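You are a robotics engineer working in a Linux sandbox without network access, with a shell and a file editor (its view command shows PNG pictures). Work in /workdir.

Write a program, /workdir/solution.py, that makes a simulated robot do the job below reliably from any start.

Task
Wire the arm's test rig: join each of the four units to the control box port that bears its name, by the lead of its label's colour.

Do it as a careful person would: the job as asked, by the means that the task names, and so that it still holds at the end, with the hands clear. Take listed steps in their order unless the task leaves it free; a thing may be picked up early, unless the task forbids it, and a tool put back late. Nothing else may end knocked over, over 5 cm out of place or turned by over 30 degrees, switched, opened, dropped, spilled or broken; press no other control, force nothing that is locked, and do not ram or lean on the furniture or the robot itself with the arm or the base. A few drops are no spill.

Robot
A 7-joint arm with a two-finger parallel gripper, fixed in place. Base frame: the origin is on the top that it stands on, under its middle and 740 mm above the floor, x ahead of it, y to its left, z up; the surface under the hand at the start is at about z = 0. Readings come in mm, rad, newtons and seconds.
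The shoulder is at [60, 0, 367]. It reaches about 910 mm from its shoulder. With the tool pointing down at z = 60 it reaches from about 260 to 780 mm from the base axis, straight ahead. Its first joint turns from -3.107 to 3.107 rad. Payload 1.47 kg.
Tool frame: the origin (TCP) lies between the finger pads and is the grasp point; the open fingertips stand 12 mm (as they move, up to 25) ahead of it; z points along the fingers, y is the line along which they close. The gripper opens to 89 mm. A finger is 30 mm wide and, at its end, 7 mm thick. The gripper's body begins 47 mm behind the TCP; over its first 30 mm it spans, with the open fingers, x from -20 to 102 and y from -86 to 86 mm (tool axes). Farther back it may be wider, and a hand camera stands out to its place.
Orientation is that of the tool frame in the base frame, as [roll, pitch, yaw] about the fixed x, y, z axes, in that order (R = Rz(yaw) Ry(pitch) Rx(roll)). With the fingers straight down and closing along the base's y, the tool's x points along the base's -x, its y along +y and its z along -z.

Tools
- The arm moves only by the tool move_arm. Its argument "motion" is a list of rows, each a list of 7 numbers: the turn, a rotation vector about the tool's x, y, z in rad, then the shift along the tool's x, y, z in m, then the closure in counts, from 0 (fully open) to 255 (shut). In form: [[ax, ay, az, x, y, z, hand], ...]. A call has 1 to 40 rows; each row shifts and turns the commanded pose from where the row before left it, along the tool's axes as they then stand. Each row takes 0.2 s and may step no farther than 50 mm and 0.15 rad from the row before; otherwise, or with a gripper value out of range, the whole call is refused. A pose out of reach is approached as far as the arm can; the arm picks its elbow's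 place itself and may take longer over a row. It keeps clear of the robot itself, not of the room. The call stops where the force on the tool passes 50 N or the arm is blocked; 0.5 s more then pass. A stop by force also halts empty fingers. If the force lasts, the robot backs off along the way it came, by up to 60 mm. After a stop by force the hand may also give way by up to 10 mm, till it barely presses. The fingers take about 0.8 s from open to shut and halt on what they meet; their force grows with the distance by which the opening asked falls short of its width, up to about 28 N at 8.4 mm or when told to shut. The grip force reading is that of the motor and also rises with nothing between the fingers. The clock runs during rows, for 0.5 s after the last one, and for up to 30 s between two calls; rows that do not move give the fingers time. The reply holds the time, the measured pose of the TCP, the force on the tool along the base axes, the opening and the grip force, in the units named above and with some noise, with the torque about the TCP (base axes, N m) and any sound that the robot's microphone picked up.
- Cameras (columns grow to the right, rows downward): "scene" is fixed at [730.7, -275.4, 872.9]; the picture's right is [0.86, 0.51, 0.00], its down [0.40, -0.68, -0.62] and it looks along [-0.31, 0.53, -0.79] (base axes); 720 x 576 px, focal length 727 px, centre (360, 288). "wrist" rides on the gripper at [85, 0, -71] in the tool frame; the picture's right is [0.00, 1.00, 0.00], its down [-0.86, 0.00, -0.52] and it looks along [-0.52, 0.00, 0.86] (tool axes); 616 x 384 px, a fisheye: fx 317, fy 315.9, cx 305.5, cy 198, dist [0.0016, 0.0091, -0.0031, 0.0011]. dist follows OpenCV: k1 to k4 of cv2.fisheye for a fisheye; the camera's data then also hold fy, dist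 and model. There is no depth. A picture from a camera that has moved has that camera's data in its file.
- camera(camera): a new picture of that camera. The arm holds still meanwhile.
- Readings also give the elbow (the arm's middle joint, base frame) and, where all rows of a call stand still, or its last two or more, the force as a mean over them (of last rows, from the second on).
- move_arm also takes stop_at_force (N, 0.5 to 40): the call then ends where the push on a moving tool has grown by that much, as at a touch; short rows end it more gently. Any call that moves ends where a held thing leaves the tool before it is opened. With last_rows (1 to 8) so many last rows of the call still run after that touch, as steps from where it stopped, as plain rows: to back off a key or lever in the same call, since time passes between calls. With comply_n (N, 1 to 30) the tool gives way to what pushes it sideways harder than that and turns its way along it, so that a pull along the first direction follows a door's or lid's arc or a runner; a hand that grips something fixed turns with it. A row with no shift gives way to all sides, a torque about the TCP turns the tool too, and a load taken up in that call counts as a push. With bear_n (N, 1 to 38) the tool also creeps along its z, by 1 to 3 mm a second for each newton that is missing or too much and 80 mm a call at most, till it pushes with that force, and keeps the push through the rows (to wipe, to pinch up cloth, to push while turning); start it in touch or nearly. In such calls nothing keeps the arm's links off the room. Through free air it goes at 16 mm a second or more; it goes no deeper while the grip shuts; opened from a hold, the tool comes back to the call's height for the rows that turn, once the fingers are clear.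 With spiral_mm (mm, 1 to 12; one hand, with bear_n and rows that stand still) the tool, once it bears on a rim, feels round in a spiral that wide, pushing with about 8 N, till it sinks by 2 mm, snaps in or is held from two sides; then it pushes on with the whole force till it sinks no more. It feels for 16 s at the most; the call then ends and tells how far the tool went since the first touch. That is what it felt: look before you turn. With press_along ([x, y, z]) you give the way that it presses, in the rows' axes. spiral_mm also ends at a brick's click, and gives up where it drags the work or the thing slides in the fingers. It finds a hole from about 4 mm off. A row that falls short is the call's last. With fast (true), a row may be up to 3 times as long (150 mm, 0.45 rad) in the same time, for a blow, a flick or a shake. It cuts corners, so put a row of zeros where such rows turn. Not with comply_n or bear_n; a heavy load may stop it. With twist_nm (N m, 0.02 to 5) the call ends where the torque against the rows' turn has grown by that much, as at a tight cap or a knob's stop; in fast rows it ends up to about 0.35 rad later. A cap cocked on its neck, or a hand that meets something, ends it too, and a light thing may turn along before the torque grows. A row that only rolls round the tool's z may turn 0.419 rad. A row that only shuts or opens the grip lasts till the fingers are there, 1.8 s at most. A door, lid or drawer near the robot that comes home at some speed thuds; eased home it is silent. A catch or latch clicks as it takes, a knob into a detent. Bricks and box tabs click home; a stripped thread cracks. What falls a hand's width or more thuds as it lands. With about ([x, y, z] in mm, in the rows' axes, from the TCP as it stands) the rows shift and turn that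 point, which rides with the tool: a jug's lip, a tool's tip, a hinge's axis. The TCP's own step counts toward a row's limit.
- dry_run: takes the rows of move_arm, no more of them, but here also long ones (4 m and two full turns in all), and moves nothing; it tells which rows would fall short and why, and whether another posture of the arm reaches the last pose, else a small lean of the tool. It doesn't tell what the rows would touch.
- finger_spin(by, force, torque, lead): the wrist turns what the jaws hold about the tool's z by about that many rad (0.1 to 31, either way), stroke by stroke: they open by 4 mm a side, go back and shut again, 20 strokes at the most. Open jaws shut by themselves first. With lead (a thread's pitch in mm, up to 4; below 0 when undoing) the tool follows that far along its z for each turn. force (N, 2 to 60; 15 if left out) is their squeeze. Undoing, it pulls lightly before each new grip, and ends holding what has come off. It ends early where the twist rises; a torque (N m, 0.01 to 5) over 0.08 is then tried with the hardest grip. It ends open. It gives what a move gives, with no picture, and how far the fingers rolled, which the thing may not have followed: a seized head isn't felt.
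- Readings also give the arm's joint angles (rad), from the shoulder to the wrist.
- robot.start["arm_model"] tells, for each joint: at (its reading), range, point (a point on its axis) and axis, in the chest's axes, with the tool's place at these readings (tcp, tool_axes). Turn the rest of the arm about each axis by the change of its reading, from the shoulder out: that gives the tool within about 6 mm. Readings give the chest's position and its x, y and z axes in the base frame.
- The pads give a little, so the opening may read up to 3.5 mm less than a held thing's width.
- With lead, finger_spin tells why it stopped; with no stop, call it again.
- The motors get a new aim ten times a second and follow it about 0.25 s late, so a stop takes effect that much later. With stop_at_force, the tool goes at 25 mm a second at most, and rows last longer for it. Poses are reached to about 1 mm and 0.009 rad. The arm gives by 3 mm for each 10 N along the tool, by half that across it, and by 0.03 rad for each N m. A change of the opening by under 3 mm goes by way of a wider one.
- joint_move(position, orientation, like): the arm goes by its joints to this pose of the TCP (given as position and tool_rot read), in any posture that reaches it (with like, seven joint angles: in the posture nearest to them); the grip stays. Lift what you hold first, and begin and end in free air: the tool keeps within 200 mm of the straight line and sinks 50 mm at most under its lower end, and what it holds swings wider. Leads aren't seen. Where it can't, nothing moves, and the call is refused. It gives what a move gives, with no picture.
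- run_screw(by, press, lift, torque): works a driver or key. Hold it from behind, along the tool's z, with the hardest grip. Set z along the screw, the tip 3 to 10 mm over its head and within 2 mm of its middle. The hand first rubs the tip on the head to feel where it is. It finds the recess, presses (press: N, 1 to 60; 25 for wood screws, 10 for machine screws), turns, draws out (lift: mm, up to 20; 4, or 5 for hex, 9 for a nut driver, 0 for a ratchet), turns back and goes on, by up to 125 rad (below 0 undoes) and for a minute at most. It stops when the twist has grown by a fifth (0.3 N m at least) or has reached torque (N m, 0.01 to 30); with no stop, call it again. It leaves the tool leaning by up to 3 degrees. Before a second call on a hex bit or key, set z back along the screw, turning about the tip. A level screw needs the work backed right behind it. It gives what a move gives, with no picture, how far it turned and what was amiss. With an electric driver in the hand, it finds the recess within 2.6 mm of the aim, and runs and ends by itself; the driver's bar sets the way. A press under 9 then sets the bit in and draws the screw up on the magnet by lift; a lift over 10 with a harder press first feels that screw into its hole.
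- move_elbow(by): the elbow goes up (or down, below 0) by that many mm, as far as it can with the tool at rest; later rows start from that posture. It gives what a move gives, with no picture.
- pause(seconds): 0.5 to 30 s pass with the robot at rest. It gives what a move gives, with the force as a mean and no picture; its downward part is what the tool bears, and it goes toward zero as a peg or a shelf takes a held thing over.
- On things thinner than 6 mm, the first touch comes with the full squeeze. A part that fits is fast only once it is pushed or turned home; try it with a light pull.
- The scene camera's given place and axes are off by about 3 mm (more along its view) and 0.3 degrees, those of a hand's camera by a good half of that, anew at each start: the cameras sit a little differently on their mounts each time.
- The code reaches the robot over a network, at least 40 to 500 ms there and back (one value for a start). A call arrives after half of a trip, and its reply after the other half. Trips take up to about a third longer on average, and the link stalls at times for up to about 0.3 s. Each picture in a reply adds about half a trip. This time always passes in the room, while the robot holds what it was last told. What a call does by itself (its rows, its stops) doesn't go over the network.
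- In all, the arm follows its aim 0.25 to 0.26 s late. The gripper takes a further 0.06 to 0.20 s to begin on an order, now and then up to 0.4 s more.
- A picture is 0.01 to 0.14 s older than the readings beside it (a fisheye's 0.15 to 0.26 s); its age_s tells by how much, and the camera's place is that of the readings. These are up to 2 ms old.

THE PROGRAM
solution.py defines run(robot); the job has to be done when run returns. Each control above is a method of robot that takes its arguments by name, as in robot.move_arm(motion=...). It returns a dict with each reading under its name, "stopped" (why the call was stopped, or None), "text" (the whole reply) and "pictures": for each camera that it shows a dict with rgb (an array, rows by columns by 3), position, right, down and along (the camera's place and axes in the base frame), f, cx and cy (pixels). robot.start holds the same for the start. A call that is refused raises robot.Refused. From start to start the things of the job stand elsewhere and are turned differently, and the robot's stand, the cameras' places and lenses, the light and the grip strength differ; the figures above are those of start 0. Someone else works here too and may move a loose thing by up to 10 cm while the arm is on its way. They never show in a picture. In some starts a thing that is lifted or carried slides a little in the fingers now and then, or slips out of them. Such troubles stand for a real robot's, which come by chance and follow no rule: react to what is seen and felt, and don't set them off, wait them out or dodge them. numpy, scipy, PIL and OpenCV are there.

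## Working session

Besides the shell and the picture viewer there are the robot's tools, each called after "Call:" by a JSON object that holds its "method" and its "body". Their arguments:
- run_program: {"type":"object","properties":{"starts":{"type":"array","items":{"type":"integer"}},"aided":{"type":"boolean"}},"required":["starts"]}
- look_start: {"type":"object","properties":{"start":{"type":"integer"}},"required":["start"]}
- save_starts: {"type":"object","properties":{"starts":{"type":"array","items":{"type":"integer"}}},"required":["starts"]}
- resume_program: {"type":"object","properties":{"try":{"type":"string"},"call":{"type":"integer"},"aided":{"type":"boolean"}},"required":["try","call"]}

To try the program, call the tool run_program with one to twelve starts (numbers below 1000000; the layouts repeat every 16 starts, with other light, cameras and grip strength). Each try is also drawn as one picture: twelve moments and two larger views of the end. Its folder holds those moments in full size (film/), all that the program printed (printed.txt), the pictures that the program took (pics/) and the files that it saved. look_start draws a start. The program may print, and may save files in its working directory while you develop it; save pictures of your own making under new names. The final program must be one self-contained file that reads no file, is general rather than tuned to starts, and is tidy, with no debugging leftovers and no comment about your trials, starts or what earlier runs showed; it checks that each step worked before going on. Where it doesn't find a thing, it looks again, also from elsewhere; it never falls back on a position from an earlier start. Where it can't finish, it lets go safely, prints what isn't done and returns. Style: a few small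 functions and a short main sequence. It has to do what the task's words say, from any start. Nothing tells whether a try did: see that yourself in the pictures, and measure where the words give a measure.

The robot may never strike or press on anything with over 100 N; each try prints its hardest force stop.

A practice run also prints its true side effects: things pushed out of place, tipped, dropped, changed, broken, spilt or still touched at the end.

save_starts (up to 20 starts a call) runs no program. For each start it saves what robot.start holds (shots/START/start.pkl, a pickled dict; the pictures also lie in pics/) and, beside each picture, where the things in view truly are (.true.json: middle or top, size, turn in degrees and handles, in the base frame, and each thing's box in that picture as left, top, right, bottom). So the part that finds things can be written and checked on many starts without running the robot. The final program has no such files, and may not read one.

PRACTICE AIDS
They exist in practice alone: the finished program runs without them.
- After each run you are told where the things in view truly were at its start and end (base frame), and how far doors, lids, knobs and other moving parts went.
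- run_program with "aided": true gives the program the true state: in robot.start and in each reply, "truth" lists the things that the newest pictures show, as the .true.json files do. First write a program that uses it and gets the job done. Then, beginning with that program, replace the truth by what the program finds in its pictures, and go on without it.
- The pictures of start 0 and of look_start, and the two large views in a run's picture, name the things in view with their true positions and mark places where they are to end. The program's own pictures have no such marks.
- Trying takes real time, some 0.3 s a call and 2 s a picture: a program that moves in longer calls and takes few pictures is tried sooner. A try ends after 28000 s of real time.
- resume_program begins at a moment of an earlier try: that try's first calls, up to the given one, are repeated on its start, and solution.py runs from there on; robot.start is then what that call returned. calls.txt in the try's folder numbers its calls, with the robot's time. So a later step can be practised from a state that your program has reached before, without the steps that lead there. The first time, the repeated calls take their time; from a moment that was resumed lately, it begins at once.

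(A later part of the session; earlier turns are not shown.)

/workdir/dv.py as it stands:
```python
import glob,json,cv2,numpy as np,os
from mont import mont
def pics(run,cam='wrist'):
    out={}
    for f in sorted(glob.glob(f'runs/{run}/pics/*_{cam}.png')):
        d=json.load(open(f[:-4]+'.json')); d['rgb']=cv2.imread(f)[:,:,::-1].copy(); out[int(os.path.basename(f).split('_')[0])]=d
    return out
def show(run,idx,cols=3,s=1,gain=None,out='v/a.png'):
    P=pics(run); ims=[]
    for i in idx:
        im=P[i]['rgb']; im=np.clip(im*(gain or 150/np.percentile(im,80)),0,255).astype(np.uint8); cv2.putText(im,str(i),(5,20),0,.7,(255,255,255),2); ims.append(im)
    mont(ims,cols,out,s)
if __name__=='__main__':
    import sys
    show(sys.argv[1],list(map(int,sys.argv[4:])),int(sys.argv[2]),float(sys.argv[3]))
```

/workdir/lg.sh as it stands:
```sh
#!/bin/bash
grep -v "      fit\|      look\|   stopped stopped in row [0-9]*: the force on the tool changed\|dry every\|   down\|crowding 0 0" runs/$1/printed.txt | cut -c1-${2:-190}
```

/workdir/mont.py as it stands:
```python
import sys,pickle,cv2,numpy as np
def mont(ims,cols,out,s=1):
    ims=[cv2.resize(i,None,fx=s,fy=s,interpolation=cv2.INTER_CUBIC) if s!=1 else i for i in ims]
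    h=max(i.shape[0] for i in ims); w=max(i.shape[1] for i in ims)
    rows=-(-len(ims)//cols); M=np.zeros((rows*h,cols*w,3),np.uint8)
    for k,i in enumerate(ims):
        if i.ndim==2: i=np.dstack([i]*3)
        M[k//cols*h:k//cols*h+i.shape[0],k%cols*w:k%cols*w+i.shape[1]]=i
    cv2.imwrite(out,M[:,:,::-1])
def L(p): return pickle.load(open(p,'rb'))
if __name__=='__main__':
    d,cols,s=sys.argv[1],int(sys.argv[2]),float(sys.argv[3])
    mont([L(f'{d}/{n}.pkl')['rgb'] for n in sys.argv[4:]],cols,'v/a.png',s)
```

Call:
{"method": "run_program", "body": {"starts": [1,2,3,5,6,7]}}

```text
start 1: the program ran to its end; ended at 614 s after 386 calls; force stops 0; side effects: none; picture: runs/013_start1/film.png
truly, at the start (base frame, mm): red lead middle [397.0, 133.0, 3.0]; red plug middle [334.0, 236.0, 8.0], turned 10.0 degrees; red plug middle [422.0, 251.0, 8.0], turned 10.0 degrees; blue lead middle [298.0, 48.0, 3.0]; blue plug middle [204.0, 123.0, 8.0], turned 29.0 degrees; blue plug middle [283.0, 167.0, 8.0], turned 29.0 degrees; yellow lead middle [673.0, 124.0, 3.0]; yellow plug middle [741.0, 225.0, 8.0], turned -12.0 degrees; yellow plug middle [653.0, 243.0, 8.0], turned -12.0 degrees; green lead middle [543.0, 131.0, 3.0]; green plug middle [588.0, 243.0, 8.0], turned 0.0 degrees; green plug middle [498.0, 243.0, 8.0], turned 0.0 degrees
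truly, at the end (base frame, mm): red lead middle [310.0, 224.0, 21.0]; red plug middle [195.0, 322.0, 44.0], turned 0.0 degrees; red plug middle [427.0, 322.0, 45.0], turned -3.0 degrees; blue lead middle [332.0, 215.0, 23.0]; blue plug middle [285.0, 321.0, 45.0], turned 0.0 degrees; blue plug middle [384.0, 321.0, 45.0], turned 0.0 degrees; yellow lead middle [571.0, 214.0, 23.0]; yellow plug middle [615.0, 323.0, 45.0], turned 0.0 degrees; yellow plug middle [516.0, 323.0, 45.0], turned 0.0 degrees; green lead middle [589.0, 224.0, 26.0]; green plug middle [705.0, 322.0, 45.0], turned 0.0 degrees; green plug middle [472.0, 322.0, 45.0], turned 0.0 degrees
[379.0, 136.0], 61, 0, 66)]
  try blue [379.13 135.8 ]
   dry every row is in reach
      look [ 1.33  1.41 -1.35] 548.0 [0.23, -0.143, 0.166, 2.841, 0.656, 0.298, 1.859] [67.2, 12.5, 664.3]
      fit blue [379.33 136.81] 60.6 [(0.83, 4), (0.73, 0)]
      look [ 0.82  1.13 -1.37] 552.4 [0.251, 0.26, 0.253, 2.663, 1.517, 0.073, 1.068] [178.7, 45.9, 637.6]
      fit blue [379.26 136.49] 59.7 [(0.82, 4), (0.76, 0)]
   crowding 0 0
   stopped stopped in row 8: the force on the tool changed by as much as was asked; the commanded pose now lies on the ro [372.62 126.83  26.93] [0.4, -0.8, 1.8]
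   down [-1.13 -0.21 -0.6 ] [0.4, -0.8, 1.8]
   shut 15.9 27.8 [-0.5, -0.2, -0.1]
      look [ 1.31  1.12 -1.37] 564.5 [0.49, 0.426, 0.253, 2.452, 0.764, 0.138, 1.532] [200.5, 90.6, 611.8]
      held 0.67 [ 2.41 -0.8 ] -0.4 [-6.02 -0.   21.81]
   aim [-17.66  -0.24   0.1 ]
   stopped stopped in row 15: the force on the tool changed by as much as was asked; the commanded pose now lies on the r [385.71 309.62  64.43] [-0.4, -1.5, 0.0]
   pushed 17 0.3 snap [-0.26 -1.13 -0.1 ] [-0.4, -1.5, 0.0] 15.9 569.3
      look [ 1.28  1.24 -1.28] 573.0 [0.585, 0.248, 0.112, 2.494, 0.639, 0.293, 1.656] [159.2, 72.4, 641.5]
      seat blue 0.5 0.85
      look [ 0.99  1.02 -1.48] 578.9 [0.307, 0.794, 0.014, 1.524, 0.536, 0.77, 1.503] [294.3, 72.4, 535.0]
      seat green 1.5 0.73
      seat yellow 1.5 0.77
      look [ 1.24  0.9  -1.58] 583.3 [0.351, 0.384, 0.133, 2.217, 0.74, 0.466, 1.382] [204.1, 62.5, 619.4]
      seat yellow 2.0 0.8
      seat green 1.0 0.79
      look [ 1.1   0.88 -1.45] 587.4 [0.37, 0.22, 0.237, 2.485, 0.93, 0.347, 1.302] [159.3, 55.4, 640.4]
      seat red 0.5 0.67
      seat blue 1.0 0.82
      look [ 0.82  1.08 -1.45] 591.8 [0.564, -0.089, 0.496, 2.852, 1.515, 0.232, 1.168] [63.4, 30.5, 663.3]
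      seat blue 1.0 0.75
      seat red 3.5 0.6
   stopped stopped in row 8: the force on the tool changed by as much as was asked; the commanded pose now lies on the ro [195.72 308.08  64.85] [0.5, -2.3, -0.1]
   pushed 17 2.3 None [-2.32 -0.16 -0.19] [0.5, -2.3, -0.1] 16.0 602.6
   stopped stopped in row 9: the force on the tool changed by as much as was asked; the commanded pose now lies on the ro [195.42 308.48  64.05] [1.2, 0.1, 0.5]
   pushed 27 1.9 None [-1.92  0.14 -0.99] [1.2, 0.1, 0.5] 16.0 605.1
      look [ 1.34  1.02 -1.44] 608.9 [0.703, -0.01, 0.586, 2.869, 1.283, 0.086, 1.587] [70.5, 46.9, 659.3]
      seat red 1.5 0.83
All four leads are plugged in.
END 614.2

start 2: the program ran to its end; ended at 927 s after 513 calls; force stops 0; side effects: none; picture: runs/013_start2/film.png
truly, at the start (base frame, mm): red lead middle [437.0, 153.0, 3.0]; red plug middle [354.0, 242.0, 8.0], turned 21.0 degrees; red plug middle [438.0, 274.0, 8.0], turned 21.0 degrees; blue lead middle [228.0, 94.0, 3.0]; blue plug middle [153.0, 187.0, 8.0], turned 17.0 degrees; blue plug middle [239.0, 213.0, 8.0], turned 17.0 degrees; yellow lead middle [758.0, 150.0, 3.0]; yellow plug middle [735.0, 269.0, 8.0], turned 33.0 degrees; yellow plug middle [659.0, 221.0, 8.0], turned 33.0 degrees; green lead middle [574.0, 116.0, 3.0]; green plug middle [601.0, 234.0, 8.0], turned 9.0 degrees; green plug middle [512.0, 220.0, 8.0], turned 9.0 degrees
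truly, at the end (base frame, mm): red lead middle [312.0, 225.0, 21.0]; red plug middle [195.0, 322.0, 45.0], turned 0.0 degrees; red plug middle [428.0, 322.0, 45.0], turned 0.0 degrees; blue lead middle [337.0, 213.0, 23.0]; blue plug middle [285.0, 321.0, 45.0], turned 0.0 degrees; blue plug middle [384.0, 321.0, 45.0], turned 0.0 degrees; yellow lead middle [567.0, 213.0, 25.0]; yellow plug middle [615.0, 323.0, 45.0], turned 0.0 degrees; yellow plug middle [516.0, 323.0, 45.0], turned 0.0 degrees; green lead middle [669.0, 168.0, 14.0]; green plug middle [705.0, 321.0, 45.0], turned 0.0 degrees; green plug middle [531.0, 191.0, 8.0], turned 45.0 degrees
47 -1.39] 849.5 [0.346, 0.492, -0.066, 1.894, 0.309, 0.927, 0.784] [235.1, 58.5, 601.8]
      fit green [531.42 190.42] 135.7 [(0.83, 4), (0.73, 0)]
      look [-1.09  0.86 -1.15] 854.6 [0.33, 0.644, -0.042, 1.913, 0.38, 0.744, 0.764] [266.5, 69.8, 570.1]
      fit green [531.87 190.63] 135.7 [(0.82, 4), (0.77, 0)]
   crowding 419 223
      look [-0.98  0.68 -1.27] 860.8 [0.485, 0.412, -0.367, 1.983, 0.202, 0.785, 1.578] [210.5, 56.8, 617.1]
      fit green [521.64 187.32] 108.6 [(0.51, 0), (0.51, 0)]
Setback: no plug could be drawn into the open.
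      look [-1.12  0.75 -1.2 ] 868.9 [0.405, -0.668, -0.389, 2.826, 0.023, 0.923, 1.649] [-66.0, -74.0, 628.1]
      fit green [530.52 189.44] 139.7 [(0.7, 4), (0.66, 0)]
step 868.9 [('green', [531.0, 189.0], 140, 113, -22)]
  try green [530.52 189.44]
   dry every row is in reach
      look [-1.16  0.77 -1.32] 875.6 [0.634, 0.513, -0.393, 1.897, 0.497, 0.976, 0.649] [221.4, 93.8, 597.2]
      fit green [531.67 190.84] 135.1 [(0.82, 4), (0.72, 0)]
      look [-1.04  0.74 -1.2 ] 880.7 [0.616, 0.691, -0.351, 1.89, 0.639, 0.827, 0.616] [255.9, 113.7, 561.2]
      fit green [531.63 190.28] 136.3 [(0.82, 4), (0.77, 0)]
   crowding 442 228
      look [-1.13  0.78 -1.27] 886.9 [0.826, 0.508, -0.742, 1.97, 0.452, 0.833, 1.408] [206.8, 104.7, 606.2]
      fit green [522.88 186.99] 107.2 [(0.52, 0), (0.5, 0)]
Setback: no plug could be drawn into the open.
      look [-1.02  0.98 -1.27] 894.7 [0.709, 0.295, -0.757, 1.977, 0.55, 1.028, 1.236] [176.8, 54.1, 634.6]
      fit green [530.43 190.61] 138.6 [(0.71, 4), (0.65, 0)]
step 894.7 [('green', [530.0, 191.0], 139, 69, -22)]
  try green [530.43 190.61]
      look [-0.71  0.5  -1.14] 900.3 [0.815, 0.51, -0.728, 1.963, 0.449, 0.838, 1.414] [205.0, 106.9, 601.8]
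      fit green [522.44 187.94] 105.7 [(0.52, 0), (0.49, 0)]
   dry every row is in reach
      look [-1.17  0.47 -1.16] 907.2 [0.684, 0.529, -0.449, 1.895, 0.536, 0.983, 0.649] [220.0, 100.8, 599.2]
      fit green [531.61 190.64] 135.7 [(0.82, 4), (0.72, 0)]
      look [-1.01  0.92 -1.16] 912.3 [0.63, 0.688, -0.37, 1.89, 0.651, 0.833, 0.593] [251.1, 114.3, 559.2]
      fit green [531.89 190.55] 135.7 [(0.83, 4), (0.77, 0)]
   crowding 403 226
      look [-0.82  0.38 -1.07] 918.3 [0.841, 0.52, -0.756, 1.969, 0.471, 0.836, 1.398] [207.5, 108.3, 601.3]
      fit green [516.74 196.69] -63.4 [(0.5, 0), (0.5, 0)]
Setback: no plug could be drawn into the open.
Not done: these leads are not fully plugged in: green.
END 926.4

start 3: the program ran to its end; ended at 501 s after 277 calls; force stops 0; side effects: none; picture: runs/013_start3/film.png
truly, at the start (base frame, mm): red lead middle [338.0, 149.0, 4.0]; red plug middle [356.0, 269.0, 8.0], turned -32.0 degrees; red plug middle [434.0, 222.0, 8.0], turned -31.0 degrees; blue lead middle [287.0, 157.0, 4.0]; blue plug middle [210.0, 250.0, 8.0], turned 17.0 degrees; blue plug middle [298.0, 275.0, 8.0], turned 18.0 degrees; yellow lead middle [632.0, 95.0, 3.0]; yellow plug middle [729.0, 167.0, 8.0], turned -32.0 degrees; yellow plug middle [653.0, 215.0, 8.0], turned -32.0 degrees; green lead middle [514.0, 122.0, 3.0]; green plug middle [581.0, 225.0, 8.0], turned -12.0 degrees; green plug middle [492.0, 240.0, 8.0], turned -10.0 degrees
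truly, at the end (base frame, mm): red lead middle [312.0, 225.0, 22.0]; red plug middle [195.0, 322.0, 45.0], turned 0.0 degrees; red plug middle [428.0, 322.0, 45.0], turned 0.0 degrees; blue lead middle [320.0, 221.0, 23.0]; blue plug middle [285.0, 321.0, 45.0], turned 0.0 degrees; blue plug middle [383.0, 320.0, 45.0], turned -3.0 degrees; yellow lead middle [570.0, 214.0, 23.0]; yellow plug middle [615.0, 323.0, 45.0], turned 0.0 degrees; yellow plug middle [516.0, 323.0, 45.0], turned 0.0 degrees; green lead middle [589.0, 224.0, 26.0]; green plug middle [705.0, 322.0, 45.0], turned 0.0 degrees; green plug middle [472.0, 322.0, 45.0], turned 0.0 degrees
truly, parts that move: left wardrobe door turns from 0 (shut) to 100 (open) degrees: 0 at the start, 0 to 0 on the way, 0 at the end
(0.56, 4), (0.54, 0)]
   dry every row is in reach
   dry every row is in reach
   tow blue 33 [258.23 163.86   4.5 ] 118 [246.29  64.58   4.5 ] 96
   stopped stopped in row 8: the force on the tool changed by as much as was asked; the commanded pose now lies on the ro [258.45 162.99  25.82] [0.0, -0.7, 0.1]
   down [ 0.22 -0.87 -0.05] [0.0, -0.7, 0.1]
   shut 3.3 27.5 [0.6, 0.2, -0.8]
      look [ 0.49 -0.89 -1.21] 439.2 [0.304, -0.157, -0.283, 2.442, 0.286, 0.869, 1.408] [68.7, -14.7, 660.9]
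      fit blue [230.9  168.84] 132.9 [(0.73, 4), (0.7, 0)]
step 439.2 [('blue', [231.0, 169.0], 133, 0, 165)]
  try blue [230.9  168.84]
   dry every row is in reach
      look [ 0.3  -1.07 -1.36] 446.1 [0.634, -0.394, -0.059, 3.007, 0.417, 0.609, 1.049] [7.6, -38.9, 657.8]
      fit blue [230.3  169.33] 130.6 [(0.82, 4), (0.72, 0)]
      look [ 0.17 -0.94 -1.17] 451.1 [0.866, 0.072, -0.113, 2.918, 1.096, 0.302, 0.538] [111.6, 51.2, 655.9]
      fit blue [230.1  168.78] 131.7 [(0.81, 4), (0.75, 0)]
   crowding 0 0
   stopped stopped in row 8: the force on the tool changed by as much as was asked; the commanded pose now lies on the ro [237.07 159.26  27.13] [0.0, -0.4, 1.2]
   down [-0.31 -1.36 -0.41] [0.0, -0.4, 1.2]
   shut 15.9 27.7 [0.6, 1.2, 0.4]
      look [ 0.52 -1.09 -1.01] 465.0 [0.995, 0.33, 0.023, 2.576, 1.482, 0.127, 1.115] [135.6, 123.0, 627.4]
      held 0.66 [-0.81 -0.81] -0.4 [-6.43 -0.   22.22]
   aim [-18.12  -0.28   0.66]
   stopped stopped in row 14: the force on the tool changed by as much as was asked; the commanded pose now lies on the r [285.42 306.41  64.89] [-0.1, -0.7, -1.4]
   pushed 17 1.1 snap [-1.12  0.53  0.06] [-0.1, -0.7, -1.4] 15.9 470.2
      look [ 0.4  -0.96 -0.89] 474.6 [1.091, 0.093, -0.127, 2.73, 0.969, 0.187, 1.595] [101.6, 67.1, 654.3]
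      seat blue 1.0 0.85
      look [ 0.22 -0.98 -1.21] 481.8 [0.538, 0.829, -0.302, 1.485, 0.815, 0.887, 1.37] [282.1, 114.3, 527.9]
      seat green 1.0 0.7
      seat yellow 2.0 0.75
      look [ 0.23 -1.17 -0.95] 486.7 [0.696, 0.407, -0.23, 2.189, 0.949, 0.557, 1.241] [191.9, 93.3, 615.2]
      seat yellow 2.5 0.78
      seat green 1.0 0.76
      look [ 0.23 -0.93 -0.89] 491.3 [0.768, 0.223, -0.161, 2.463, 1.047, 0.415, 1.223] [145.6, 72.5, 638.7]
      seat red 1.5 0.77
      seat blue 1.0 0.75
      look [ 0.01 -1.12 -0.88] 496.3 [0.967, -0.075, 0.089, 2.848, 1.491, 0.199, 1.175] [71.9, 26.7, 666.4]
      seat blue 1.0 0.74
      seat red 1.5 0.77
All four leads are plugged in.
END 500.8

start 5: the program ran to its end; ended at 459 s after 280 calls; force stops 0; side effects: none; picture: runs/013_start5/film.png
truly, at the start (base frame, mm): red lead middle [342.0, 169.0, 3.0]; red plug middle [297.0, 281.0, 8.0], turned 0.0 degrees; red plug middle [387.0, 281.0, 8.0], turned 0.0 degrees; blue lead middle [245.0, 96.0, 3.0]; blue plug middle [172.0, 190.0, 8.0], turned 18.0 degrees; blue plug middle [257.0, 215.0, 8.0], turned 10.0 degrees; yellow lead middle [638.0, 95.0, 3.0]; yellow plug middle [711.0, 190.0, 8.0], turned -16.0 degrees; yellow plug middle [625.0, 216.0, 8.0], turned -16.0 degrees; green lead middle [517.0, 99.0, 3.0]; green plug middle [556.0, 215.0, 8.0], turned 3.0 degrees; green plug middle [467.0, 209.0, 8.0], turned 4.0 degrees
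truly, at the end (base frame, mm): red lead middle [311.0, 225.0, 22.0]; red plug middle [195.0, 322.0, 45.0], turned 0.0 degrees; red plug middle [428.0, 322.0, 45.0], turned 0.0 degrees; blue lead middle [337.0, 214.0, 22.0]; blue plug middle [285.0, 321.0, 45.0], turned 0.0 degrees; blue plug middle [384.0, 321.0, 45.0], turned 0.0 degrees; yellow lead middle [569.0, 214.0, 23.0]; yellow plug middle [615.0, 323.0, 45.0], turned 0.0 degrees; yellow plug middle [516.0, 323.0, 45.0], turned 0.0 degrees; green lead middle [588.0, 224.0, 26.0]; green plug middle [705.0, 322.0, 45.0], turned 0.0 degrees; green plug middle [472.0, 322.0, 46.0], turned 0.0 degrees
  -0.44   0.2 ]
   stopped stopped in row 15: the force on the tool changed by as much as was asked; the commanded pose now lies on the r [385.81 308.24  64.83] [-0.2, -0.4, 1.0]
   pushed 17 1.0 snap [-0.99 -1.13  0.3 ] [-0.2, -0.4, 1.0] 16.0 393.7
      look [ 1.38  0.53 -1.6 ] 397.6 [0.799, 0.243, -0.084, 2.498, 0.763, 0.311, 1.571] [147.1, 85.7, 642.3]
      seat blue 0.5 0.85
      look [ 1.11  0.41 -1.35] 403.3 [0.45, -0.182, -0.426, 2.447, 0.243, 0.866, 1.442] [64.0, -24.3, 665.3]
      fit blue [216.51 157.87] 147.4 [(0.68, 4), (0.67, 0)]
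step 403.3 [('blue', [217.0, 158.0], 147, 0, 165)]
  try blue [216.51 157.87]
   dry every row is in reach
      look [ 1.26  0.26 -1.31] 409.3 [0.789, -0.419, -0.255, 3.011, 0.216, 0.661, 0.956] [17.2, -63.6, 652.7]
      fit blue [216.2  156.46] 152.0 [(0.83, 4), (0.73, 0)]
      look [ 1.06  0.58 -1.46] 413.6 [1.058, 0.047, -0.347, 2.943, 0.815, 0.363, 0.398] [107.7, 49.8, 656.4]
      fit blue [216.64 156.2 ] 151.4 [(0.83, 4), (0.77, 0)]
   crowding 0 0
   stopped stopped in row 8: the force on the tool changed by as much as was asked; the commanded pose now lies on the ro [225.86 150.28  26.84] [-0.4, -0.9, 0.9]
   down [-0.39 -0.7  -0.69] [-0.4, -0.9, 0.9]
   shut 15.9 27.8 [0.2, 0.7, -0.2]
      look [ 1.08  0.39 -1.28] 426.6 [1.253, 0.333, -0.227, 2.578, 1.518, 0.204, 1.119] [114.8, 132.9, 627.8]
      held 0.69 [ 0.82 -0.82] -0.4 [-5.74 -0.   21.6 ]
   aim [-17.54  -0.2    0.22]
   stopped stopped in row 15: the force on the tool changed by as much as was asked; the commanded pose now lies on the r [286.18 308.79  64.42] [0.7, -0.4, 1.0]
   pushed 17 0.8 snap [-0.84 -0.5   0.02] [0.7, -0.4, 1.0] 15.9 432.4
      look [ 1.33  0.6  -1.26] 436.0 [1.312, 0.098, -0.342, 2.723, 1.026, 0.206, 1.543] [95.1, 73.1, 654.2]
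      seat blue 0.5 0.83
      look [ 1.44  0.61 -1.19] 442.2 [0.653, 0.869, -0.468, 1.473, 0.949, 0.956, 1.318] [275.2, 136.8, 520.9]
      seat green 1.5 0.74
      seat yellow 1.0 0.77
      look [ 1.29  0.56 -1.16] 446.6 [0.925, 0.438, -0.469, 2.176, 1.044, 0.63, 1.197] [178.0, 117.5, 615.0]
      seat yellow 1.0 0.81
      seat green 0.5 0.79
      look [ 1.54  0.37 -1.27] 450.5 [1.012, 0.237, -0.412, 2.459, 1.122, 0.469, 1.173] [140.3, 85.5, 640.4]
      seat red 2.0 0.78
      seat blue 1.5 0.79
      look [ 1.13  0.77 -1.15] 454.9 [1.215, -0.072, -0.161, 2.85, 1.522, 0.185, 1.138] [78.9, 24.9, 662.8]
      seat blue 1.0 0.73
      seat red 1.0 0.76
All four leads are plugged in.
END 459.1

start 6: the program ran to its end; ended at 521 s after 328 calls; force stops 0; side effects: none; picture: runs/013_start6/film.png
truly, at the start (base frame, mm): red lead middle [54.0, -422.0, 4.0]; red plug middle [127.0, -325.0, 8.0], turned -59.0 degrees; red plug middle [173.0, -403.0, 8.0], turned -59.0 degrees; blue lead middle [75.0, -221.0, 3.0]; blue plug middle [189.0, -185.0, 8.0], turned -95.0 degrees; blue plug middle [182.0, -275.0, 8.0], turned -95.0 degrees; yellow lead middle [-40.0, -688.0, 3.0]; yellow plug middle [76.0, -722.0, 8.0], turned -84.0 degrees; yellow plug middle [68.0, -632.0, 8.0], turned -84.0 degrees; green lead middle [73.0, -534.0, 5.0]; green plug middle [197.0, -553.0, 8.0], turned -56.0 degrees; green plug middle [147.0, -479.0, 8.0], turned -56.0 degrees
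truly, at the end (base frame, mm): red lead middle [132.0, -330.0, 23.0]; red plug middle [222.0, -195.0, 44.0], turned -89.0 degrees; red plug middle [222.0, -428.0, 45.0], turned -90.0 degrees; blue lead middle [115.0, -344.0, 22.0]; blue plug middle [221.0, -285.0, 45.0], turned -90.0 degrees; blue plug middle [221.0, -384.0, 45.0], turned -90.0 degrees; yellow lead middle [115.0, -571.0, 23.0]; yellow plug middle [223.0, -615.0, 45.0], turned -90.0 degrees; green lead middle [154.0, -550.0, 35.0]; green plug middle [222.0, -705.0, 45.0], turned -92.0 degrees; green plug middle [222.0, -472.0, 45.0], turned -90.0 degrees
 every row is in reach
   dry every row is in reach
   tow blue 37 [  35.11 -278.12    4.5 ] 44 [ -13.56 -289.58    4.5 ] 29
   stopped stopped in row 8: the force on the tool changed by as much as was asked; the commanded pose now lies on the ro [  35.39 -276.76   25.57] [-0.8, 0.6, 0.7]
   down [ 0.28  1.36 -0.3 ] [-0.8, 0.6, 0.7]
   shut 3.6 25.0 [0.4, -0.9, -0.8]
      look [-0.72  0.82 -0.76] 463.0 [-1.215, -0.33, -0.778, 2.505, 0.019, 0.972, 1.176] [3.8, 41.5, 653.5]
      fit blue [  37.92 -241.6 ] 56.6 [(0.71, 4), (0.64, 0)]
step 463.0 [('blue', [38.0, -242.0], 57, 0, 165)]
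  try blue [  37.92 -241.6 ]
   dry every row is in reach
      look [-0.63  0.85 -1.18] 468.9 [-1.005, -0.278, -0.792, 2.789, -0.138, 0.799, 0.515] [2.2, 21.3, 657.6]
      fit blue [  37.   -241.49] 59.4 [(0.83, 4), (0.73, 0)]
      look [-0.43  0.89 -0.92] 473.1 [-0.869, 0.215, -0.773, 2.773, 0.562, 0.517, -0.077] [97.7, -101.2, 644.1]
      fit blue [  37.05 -240.97] 60.0 [(0.84, 4), (0.78, 0)]
   crowding 0 0
   stopped stopped in row 8: the force on the tool changed by as much as was asked; the commanded pose now lies on the ro [  31.47 -249.51   27.48] [0.7, 0.5, 1.7]
   down [-0.11  0.94 -0.05] [0.7, 0.5, 1.7]
   shut 15.8 24.9 [1.2, 0.7, 0.4]
      look [-0.58  0.68 -1.33] 486.1 [-0.56, 0.279, -0.527, 2.7, 1.388, 0.368, 0.728] [148.4, -85.6, 637.9]
      held 0.65 [-0.79 -0.79] -0.4 [-4.55 -0.   22.01]
   aim [-17.97   0.29   0.97]
   stopped stopped in row 16: the force on the tool changed by as much as was asked; the commanded pose now lies on the r [ 209.22 -284.12   64.87] [-1.4, -1.3, -0.5]
   pushed 17 0.5 snap [-0.47  0.21 -0.23] [-1.4, -1.3, -0.5] 15.8 493.9
      look [-0.76  1.1  -0.86] 497.5 [-0.52, -0.028, -0.677, 2.834, 0.791, 0.319, 1.192] [71.6, -42.9, 661.9]
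      seat blue 0.5 0.87
      look [-0.57  0.95 -1.41] 503.7 [-1.183, 0.993, -0.564, 1.262, 0.97, 1.173, 1.141] [136.0, -260.1, 491.6]
      seat green 0.0 0.69
      seat yellow 1.5 0.77
      look [-0.49  0.9  -1.17] 508.1 [-0.911, 0.536, -0.62, 2.065, 1.0, 0.874, 0.922] [150.6, -166.8, 598.6]
      seat yellow 2.0 0.77
      seat green 0.5 0.77
      look [-0.61  0.67 -1.09] 512.1 [-0.785, 0.288, -0.66, 2.409, 0.984, 0.698, 0.887] [124.6, -111.2, 637.0]
      seat red 2.0 0.77
      seat blue 1.0 0.84
      look [-0.43  0.82 -0.95] 516.6 [-0.75, -0.271, -0.611, 3.007, 0.757, 0.354, 1.075] [12.8, 2.7, 660.3]
      seat blue 0.5 0.75
      seat red 2.5 0.74
All four leads are plugged in.
END 520.8

start 7: the program ran to its end; ended at 482 s after 297 calls; force stops 0; side effects: none; picture: runs/013_start7/film.png
truly, at the start (base frame, mm): red lead middle [313.0, 150.0, 4.0]; red plug middle [338.0, 273.0, 8.0], turned -35.0 degrees; red plug middle [412.0, 213.0, 8.0], turned -30.0 degrees; blue lead middle [284.0, 128.0, 3.0]; blue plug middle [187.0, 197.0, 8.0], turned 35.0 degrees; blue plug middle [262.0, 247.0, 8.0], turned 28.0 degrees; yellow lead middle [595.0, 78.0, 3.0]; yellow plug middle [692.0, 150.0, 8.0], turned -32.0 degrees; yellow plug middle [616.0, 197.0, 8.0], turned -32.0 degrees; green lead middle [559.0, 179.0, 8.0]; green plug middle [599.0, 293.0, 8.0], turned 3.0 degrees; green plug middle [510.0, 287.0, 8.0], turned 3.0 degrees
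truly, at the end (base frame, mm): red lead middle [312.0, 224.0, 25.0]; red plug middle [195.0, 322.0, 45.0], turned 1.0 degrees; red plug middle [428.0, 322.0, 45.0], turned 0.0 degrees; blue lead middle [292.0, 44.0, 3.0]; blue plug middle [167.0, -14.0, 8.0], turned 81.0 degrees; blue plug middle [245.0, 201.0, 8.0], turned 28.0 degrees; yellow lead middle [622.0, 186.0, 14.0]; yellow plug middle [615.0, 323.0, 45.0], turned 0.0 degrees; yellow plug middle [598.0, 258.0, 8.0], turned -10.0 degrees; green lead middle [519.0, 201.0, 16.0]; green plug middle [591.0, 297.0, 8.0], turned -3.0 degrees; green plug middle [472.0, 322.0, 45.0], turned 0.0 degrees
ies on the ro [303.57  83.74  25.47] [-0.6, -0.6, 1.0]
   down [-0.33  0.3  -0.41] [-0.6, -0.6, 1.0]
   shut 3.1 28.0 [1.1, -0.4, 0.2]
   SHORT [331.17  41.24 222.57] [330.77  54.95 255.  ] [1.363, -2.023, -1.203, 2.824, -1.344, 1.881, -3.061]
Setback: the hand's way was blocked.
   SHORT [364.07  44.74 266.27] [570.77  54.78 255.  ] [1.646, -2.019, -1.014, 2.637, -1.283, 1.995, -3.061]
Setback: the hand's way was blocked.
   SHORT [373.67  39.54 306.27] [450.71 -15.14 255.  ] [1.817, -2.021, -0.846, 2.517, -1.218, 2.112, -3.061]
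Setback: the hand's way was blocked.
   SHORT [383.87  42.34 335.77] [450.77  54.86 255.  ] [2.0, -2.021, -0.714, 2.407, -1.203, 2.227, -3.06]
Setback: the hand's way was blocked.
   SHORT [373.57  44.94 356.97] [330.77  54.95 255.  ] [2.107, -2.023, -0.607, 2.368, -1.15, 2.304, -3.063]
Setback: the hand's way was blocked.
   SHORT [402.37  47.84 382.27] [570.77  54.78 255.  ] [2.361, -2.019, -0.45, 2.206, -1.23, 2.473, -3.06]
Setback: the hand's way was blocked.
   SHORT [410.77  37.54 399.57] [450.71 -15.14 255.  ] [2.55, -2.021, -0.276, 2.11, -1.267, 2.639, -3.063]
Setback: the hand's way was blocked.
   SHORT [416.87  40.54 411.37] [450.77  54.86 255.  ] [2.672, -1.998, -0.183, 2.051, -1.3, 2.724, -3.061]
Setback: the hand's way was blocked.
   SHORT [391.87  44.24 401.87] [330.77  54.95 255.  ] [2.564, -2.021, -0.265, 2.14, -1.19, 2.637, -3.056]
Setback: the hand's way was blocked.
   SHORT [409.07  45.44 428.57] [570.77  54.78 255.  ] [2.697, -1.946, -0.168, 2.011, -1.243, 2.726, -3.06]
Setback: the hand's way was blocked.
   SHORT [411.47  42.34 461.97] [450.71 -15.14 255.  ] [2.698, -1.834, -0.159, 1.902, -1.22, 2.726, -3.06]
Setback: the hand's way was blocked.
   SHORT [412.77  42.54 499.17] [450.77  54.86 255.  ] [2.709, -1.71, -0.152, 1.778, -1.208, 2.73, -3.06]
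Setback: the hand's way was blocked.
   SHORT [412.87  42.34 499.17] [412.87  42.34 544.17] [2.707, -1.71, -0.152, 1.777, -1.208, 2.73, -3.06]
   SHORT [379.67  46.44 405.17] [330.77  54.95 255.  ] [2.59, -2.021, -0.237, 2.147, -1.134, 2.649, -3.06]
Setback: the hand's way was blocked.
   SHORT [398.57  48.94 430.07] [570.77  54.78 255.  ] [2.712, -1.948, -0.155, 2.018, -1.192, 2.728, -3.06]
Setback: the hand's way was blocked.
Not done: these leads are not fully plugged in: blue, green, yellow.
   SHORT [402.47  48.24 464.57] [450.77  54.86 255.  ] [2.723, -1.831, -0.147, 1.904, -1.18, 2.73, -3.054]
Stopped with the job unfinished: the hand's way was blocked.
```

```bash
cd /workdir; sed -i 's/\\|crowding 0 0"/\\|crowding 0 0\\|   aim\\|^holes\\|^tints\\|^unfolded"/' lg.sh; ./lg.sh 013_start7 260 | head -60; echo ------; ./lg.sh 013_start2 200| head -75 | tail -55
```

```text
fit [ 0.56  2.12  1.09 -1.41 -0.61  1.34] rms 0.08 [451.  334.9   0. ] 89.96 [[-0.0, -255.1], [0.0, -165.1], [-0.0, -66.1], [-0.0, -22.1], [0.1, 22.0], [-0.0, 66.0], [-0.0, 165.0], [0.0, 255.1]] [128, 19, 19, 124, 125, 36, 37, 123]
step 33.9 [('red', [337.0, 271.0], 57, 0, 255), ('red', [412.0, 212.0], 61, 0, 22), ('blue', [264.0, 245.0], 119, 0, 66), ('blue', [189.0, 196.0], 127, 0, 165), ('yellow', [692.0, 148.0], 57, 0, -165), ('green', [602.0, 291.0], 88, 0, -255), ('green', [512.0, 
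  try red [337.44 271.48]
   shut 15.9 28.1 [0.5, -0.2, 0.4]
      held 0.69 [-0.82  0.  ] 0.0 [-5.58  0.   21.84]
   pushed 17 0.8 snap [-0.8  -0.15  0.49] [0.4, -1.0, -0.9] 15.9 71.5
      seat red 1.5 0.81
step 82.3 [('red', [412.0, 216.0], 44, 0, 22), ('blue', [169.0, 216.0], 143, 21, 165), ('yellow', [692.0, 148.0], 57, 0, -165), ('green', [602.0, 292.0], 88, 0, -255), ('green', [512.0, 285.0], 90, 0, -22), ('yellow', [614.0, 195.0], 59, 33, -66)]
  try red [412.1  216.24]
   shut 16.0 27.9 [0.4, 0.3, -0.4]
      held 0.78 [0.82 0.  ] 0.0 [-5.53  0.   21.92]
   pushed 17 1.0 snap [-0.97 -0.31  0.29] [-0.3, -0.7, -0.2] 16.0 121.5
      seat red 1.5 0.83
step 131.1 [('blue', [194.0, 214.0], 161, 12, 66), ('blue', [178.0, 185.0], 129, 0, 165), ('yellow', [692.0, 148.0], 57, 0, -165), ('green', [602.0, 291.0], 89, 0, -255), ('green', [512.0, 286.0], 90, 0, -22), ('yellow', [615.0, 195.0], 59, 36, -66)]
  try blue [194.09 213.82]
   crowding 192 117
  try blue [178.07 184.82]
   SHORT [186.38 175.07 153.37] [185.8  173.78  73.32] [0.209, -0.606, 0.569, 3.082, 0.986, 0.873, 0.806]
Setback: the hand's way was blocked.
step 161.2 [('blue', [194.0, 214.0], 161, 3, 66), ('blue', [178.0, 185.0], 125, 0, 165), ('yellow', [615.0, 195.0], 58, 17, -66), ('yellow', [691.0, 148.0], 56, 0, -165), ('green', [601.0, 291.0], 90, 0, -255), ('green', [512.0, 286.0], 89, 0, -22)]
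  try blue [193.56 213.82]
   crowding 276 136
  try blue [177.72 185.08]
  try yellow [614.67 194.87]
   crowding 241 170
  try yellow [691.27 148.06]
   shut 16.0 27.6 [0.8, 0.0, 0.0]
      held 0.84 [0.   0.82] 0.4 [-5.78 -0.   22.  ]
   pushed 17 0.4 snap [-0.36 -0.12 -0.17] [1.3, -1.1, -1.2] 16.0 218.3
      seat yellow 1.0 0.82
step 228.3 [('yellow', [614.0, 197.0], 47, 20, -66), ('blue', [194.0, 214.0], 162, 5, 66), ('blue', [178.0, 185.0], 126, 0, 165), ('green', [601.0, 291.0], 91, 0, -255), ('green', [512.0, 286.0], 90, 0, -22)]
  try yellow [613.51 196.66]
   crowding 215 126
  try blue [194.17 213.79]
   crowding 262 133
  try blue [177.68 185.04]
  try green [601.48 290.92]
   crowding 515 174
  try green [512.02 285.84]
   shut 16.4 27.5 [0.0, 0.4, 1.2]
      held 0.74 [-0.83  0.  ] 0.0 [-5.12  0.   22.04]
   pushed 17 1.0 snap [-1.03 -0.16  0.17] [0.5, -0.9, -0.5] 16.4 295.8
      seat green 0.5 0.84
step 305.3 [('green', [602.0, 292.0], 81, 0, -255), ('blue', [194.0, 214.0], 161, 3, 66), ('blue', [178.0, 185.0], 125, 0, 165), ('yellow', [614.0, 197.0], 44, 54, -66)]
  try green [601.63 291.97]
   crowding 147 8
  try blue [193.86 213.78]
   crowding 253 129
  try blue [178.07 185.05]
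  try yellow [613.61 197.48]
   crowding 143 120
   tow green 26 [595.39 243.66   4.5 ] 83 [530.97 167.17   4.5 ] 54
   shut 16.8 27.7 [0.2, 0.4, 0.6]
step 370.4 [('blue', [194.0, 214.0], 161, 5, 66), ('blue', [178.0, 185.0], 126, 0, 165), ('yellow', [597.0, 255.0], 81, 41, -66), ('green', [593.0, 294.0], 82, 45, -255)]
  try blue [193.99 213.9 ]
   crowding 232 129
  try blue [177.79 184.99]
  try yellow [597.31 254.9 ]
   crowding 684 223
  try green [592.8  294.43]
------
step 188.4 [('yellow', [726.0, 272.0], 50, 0, -165), ('blue', [153.0, 187.0], 110, 0, 165), ('green', [602.0, 233.0], 95, 0, -255), ('blue', [239.0, 212.0], 109, 54, 66), ('green', [514.0, 219.0], 96,
  try yellow [725.62 272.12]
   shut 15.9 27.4 [0.7, 0.0, 2.3]
      held 0.82 [0. 0.] 0.0 [-4.07  0.   21.02]
   pushed 17 0.6 snap [-0.64  0.5   0.1 ] [-0.5, -0.3, 0.1] 15.9 228.8
      seat yellow 1.0 0.83
step 240.0 [('blue', [153.0, 187.0], 110, 0, 165), ('green', [602.0, 232.0], 96, 0, -255), ('blue', [239.0, 211.0], 109, 54, 66), ('green', [512.0, 217.0], 89, 76, -22)]
  try blue [152.71 186.77]
  try green [601.9  232.44]
   crowding 448 242
  try blue [239.18 211.27]
   crowding 425 247
  try green [512.23 217.3 ]
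   crowding 498 209
   dry would fall short: row 6 (row 6: joint 4 at its end (1 is at the shoulder); short by 53.0 mm and 0.0 rad; another posture of the arm reaches the last pose)
   tow blue 19 [248.59  30.55   4.5 ] -165 [408.25 -41.09   4.5 ] 142
   shut 3.0 27.6 [0.1, -0.4, 1.6]
step 315.8 [('blue', [368.0, 110.0], 126, 0, 66), ('blue', [276.0, 105.0], 129, 0, 165), ('green', [602.0, 232.0], 95, 0, -255), ('green', [512.0, 217.0], 89, 75, -22)]
  try blue [368.25 110.31]
   shut 16.1 27.6 [-0.2, -0.2, 0.5]
      held 0.68 [-0.79 -0.79] -0.4 [-7.52 -0.   22.46]
   pushed 17 1.0 snap [-0.98  1.12  0.19] [-0.6, -0.8, -1.1] 16.1 352.4
      seat blue 1.0 0.86
step 363.5 [('blue', [269.0, 113.0], 165, 0, 165), ('green', [603.0, 233.0], 94, 0, -255), ('green', [512.0, 217.0], 89, 75, -22)]
  try blue [268.83 112.75]
   shut 15.9 27.7 [0.0, 0.3, 0.4]
      held 0.69 [-1.6 -0.8] -0.4 [-6.4  -0.   22.26]
   pushed 17 0.3 snap [-0.31  0.55  0.13] [0.8, -1.9, 0.4] 15.9 404.0
      seat blue 1.5 0.84
step 415.3 [('green', [602.0, 233.0], 95, 0, -255), ('green', [512.0, 218.0], 89, 69, -22)]
  try green [601.99 232.86]
   crowding 444 247
  try green [512.12 217.52]
   crowding 568 251
   tow green 33 [619.98 138.47   4.5 ] 109 [691.39  68.47   4.5 ] 123
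   shut 3.4 28.0 [0.2, -0.5, 0.0]
step 466.8 [('green', [649.0, 157.0], 115, 0, -255), ('green', [533.0, 188.0], 119, 88, -22)]
  try green [648.68 157.39]
   shut 16.0 27.8 [0.3, -0.2, 0.2]
      held 0.75 [ 0.  -0.8] -0.4 [-5.38  0.   21.58]
   pushed 17 2.6 snap [-2.65 -0.    0.2 ] [0.6, 2.4, -0.7] 16.0 498.3
      seat green 2.0 0.84
step 509.9 [('green', [531.0, 190.0], 139, 81, -22)]
  try green [530.56 189.57]
   crowding 421 234
Setback: no plug could be drawn into the open.
step 536.0 [('green', [530.0, 189.0], 138, 113, -22)]
  try green [530.46 189.48]
   crowding 401 220
Setback: no plug could be drawn into the open.
step 561.0 [('green', [531.0, 190.0], 139, 71, -22)]
  try green [530.79 189.75]
   crowding 446 235
Setback: no plug could be drawn into the open.
step 593.9 [('green', [531.0, 189.0], 139, 97, -22)]
```

View /workdir/runs/013_start7/film.png

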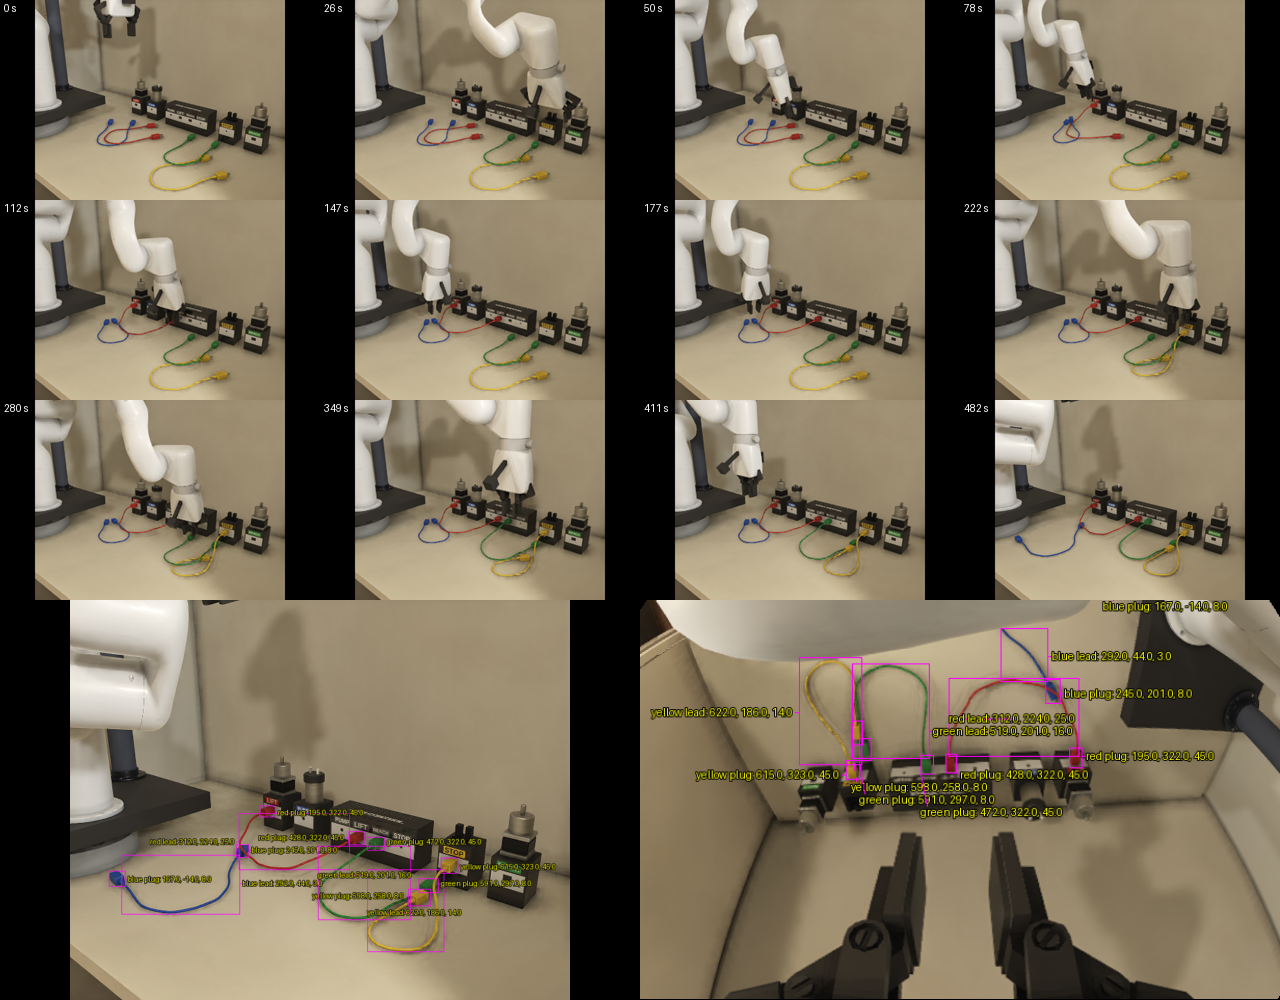

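View /workdir/runs/013_start2/film.png

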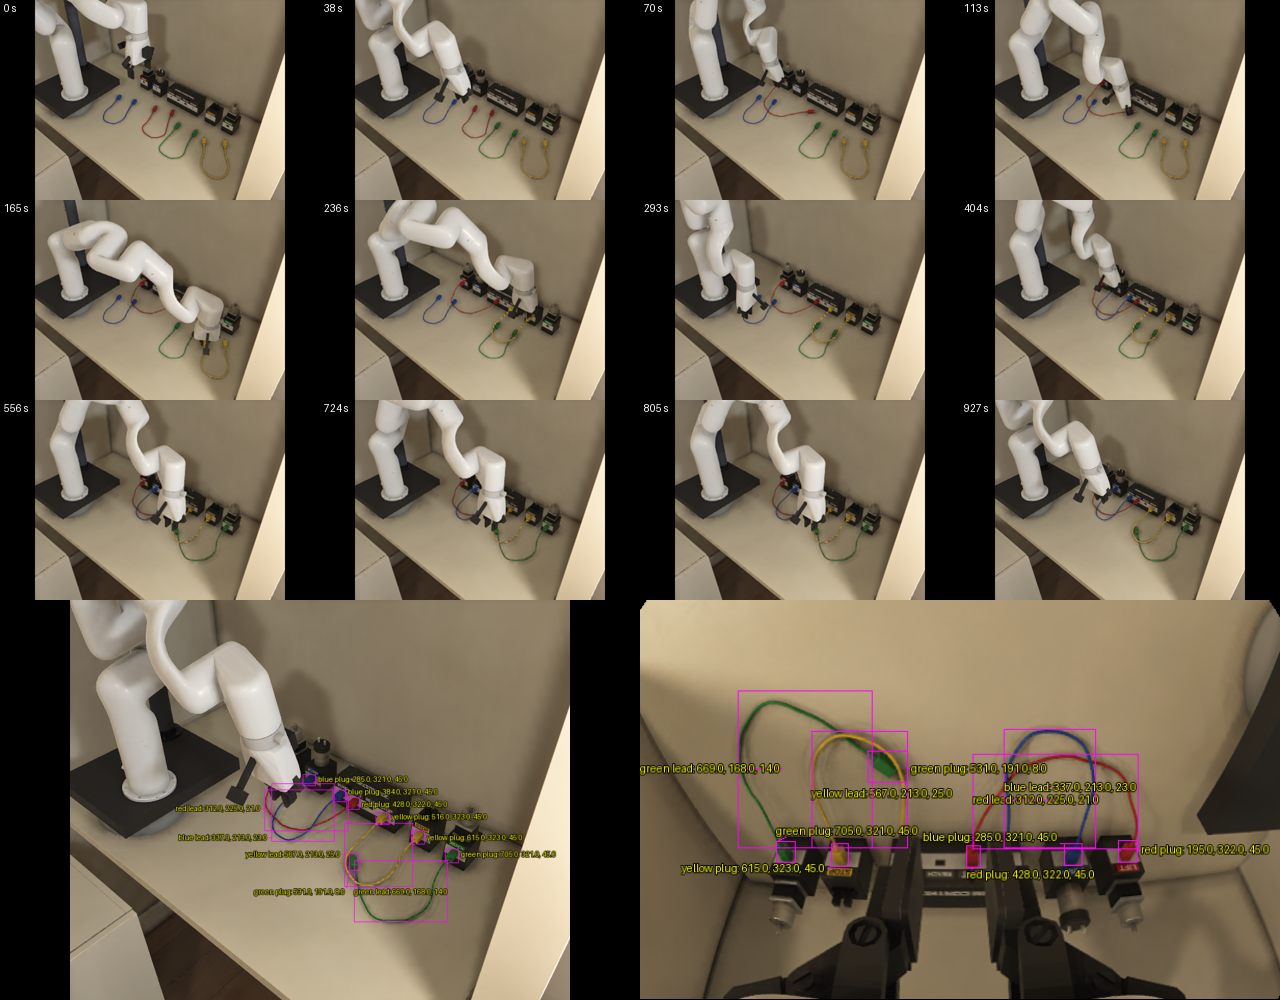

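```bash
cd /workdir && ./lg.sh 013_start7 200 | sed -n 60,70p; python3 - <<'E'
from dv import *
import re
P=pics('013_start7'); ks=sorted(P)
L=[l for l in open('runs/013_start7/printed.txt') if '      look' in l or l.startswith('step') or ' tow ' in l]
i=1; out=[]
for l in L:
    if 'look' in l: i+=1
    else: out.append((ks[i-1],l[:14].strip()))
print(out)
E
```

```text
  try green [592.8  294.43]
   crowding 41 41
   tow blue 29 [303.91  83.44   4.5 ] 24 [333.49 -12.08   4.5 ] 120
   shut 3.1 28.0 [1.1, -0.4, 0.2]
   SHORT [331.17  41.24 222.57] [330.77  54.95 255.  ] [1.363, -2.023, -1.203, 2.824, -1.344, 1.881, -3.061]
Setback: the hand's way was blocked.
   SHORT [364.07  44.74 266.27] [570.77  54.78 255.  ] [1.646, -2.019, -1.014, 2.637, -1.283, 1.995, -3.061]
Setback: the hand's way was blocked.
   SHORT [373.67  39.54 306.27] [450.71 -15.14 255.  ] [1.817, -2.021, -0.846, 2.517, -1.218, 2.112, -3.061]
Setback: the hand's way was blocked.
   SHORT [383.87  42.34 335.77] [450.77  54.86 255.  ] [2.0, -2.021, -0.714, 2.407, -1.203, 2.227, -3.06]
[(28, "step 33.9 [('r"), (61, "step 82.3 [('r"), (93, "step 131.1 [('"), (113, "step 161.2 [('"), (159, "step 228.3 [('"), (213, "step 305.3 [('"), (240, 'tow green 2'), (254, "step 370.4 [('"), (279, 'tow blue 29')]
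```

```bash
cd /workdir && ls runs/013_start7/pics | grep png | tr '\n' ' ' | sed 's/_wrist.png//g'; python3 dv.py 013_start7 3 0.9 28 61 93 159 213 220 240 254 279
```

```text
000_scene.png 000 005 009 012 016 019 023 028 033 037 047 056 061 066 070 078 088 093 098 102 106 113 118 122 126 130 134 138 147 154 159 164 167 172 175 179 183 187 190 201 209 213 218 221 225 229 233 236 240 254 258 261 266 269 273 276 279 Traceback (most recent call last):
  File "/workdir/dv.py", line 15, in <module>
    show(sys.argv[1],list(map(int,sys.argv[4:])),int(sys.argv[2]),float(sys.argv[3]))
    ~~~~^^^^^^^^^^^^^^^^^^^^^^^^^^^^^^^^^^^^^^^^^^^^^^^^^^^^^^^^^^^^^^^^^^^^^^^^^^^^^
  File "/workdir/dv.py", line 11, in show
    im=P[i]['rgb']; im=np.clip(im*(gain or 150/np.percentile(im,80)),0,255).astype(np.uint8); cv2.putText(im,str(i),(5,20),0,.7,(255,255,255),2); ims.append(im)
       ~^^^
KeyError: 220
```

View /workdir/v/a.png

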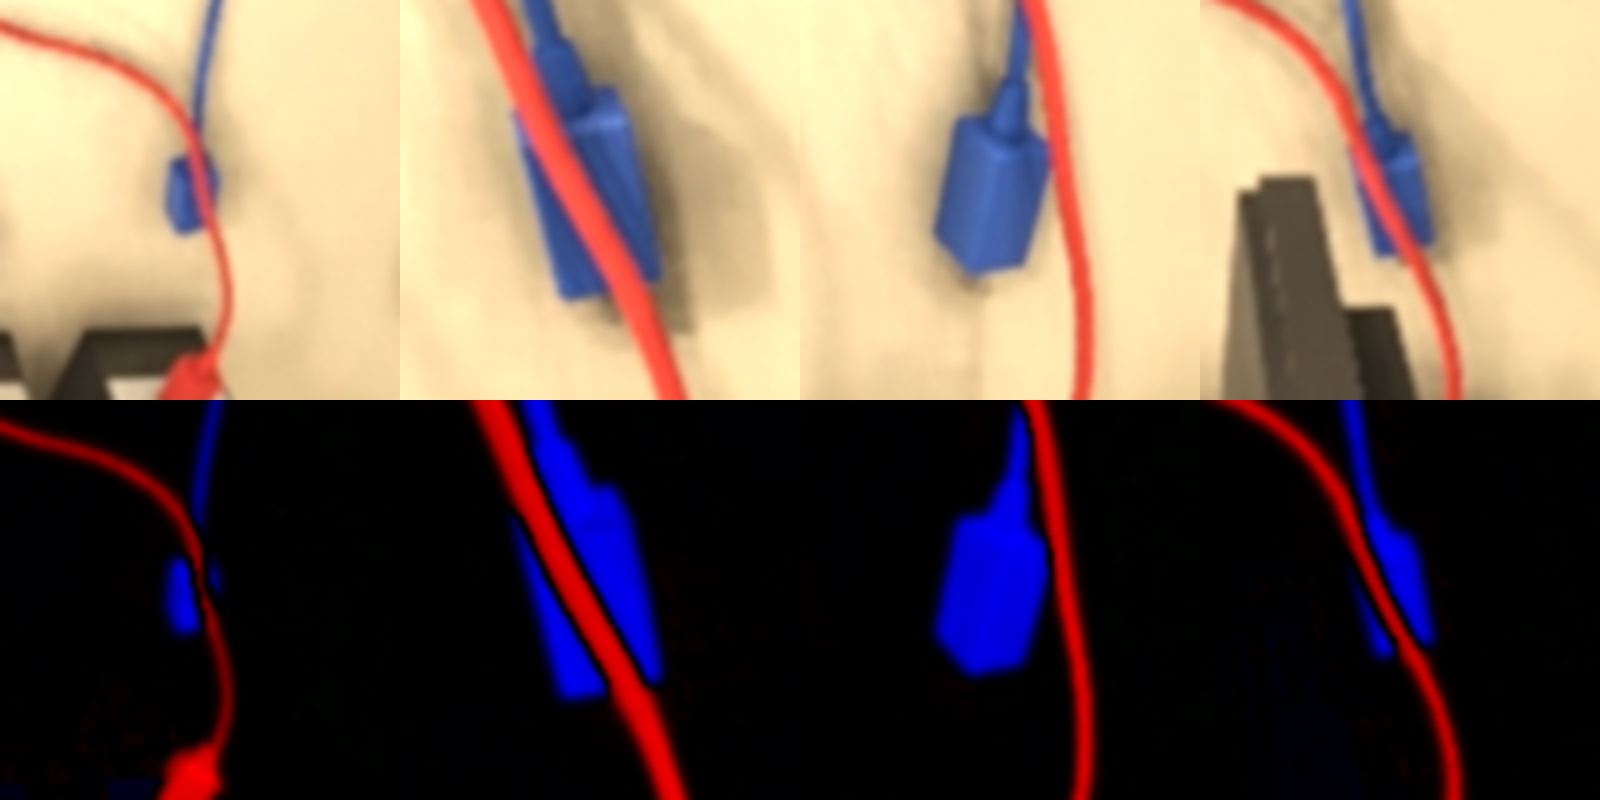

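```bash
cd /workdir && python3 dv.py 013_start7 3 0.9 28 61 93 159 213 236 240 254 279
```

```text
(no output)
```

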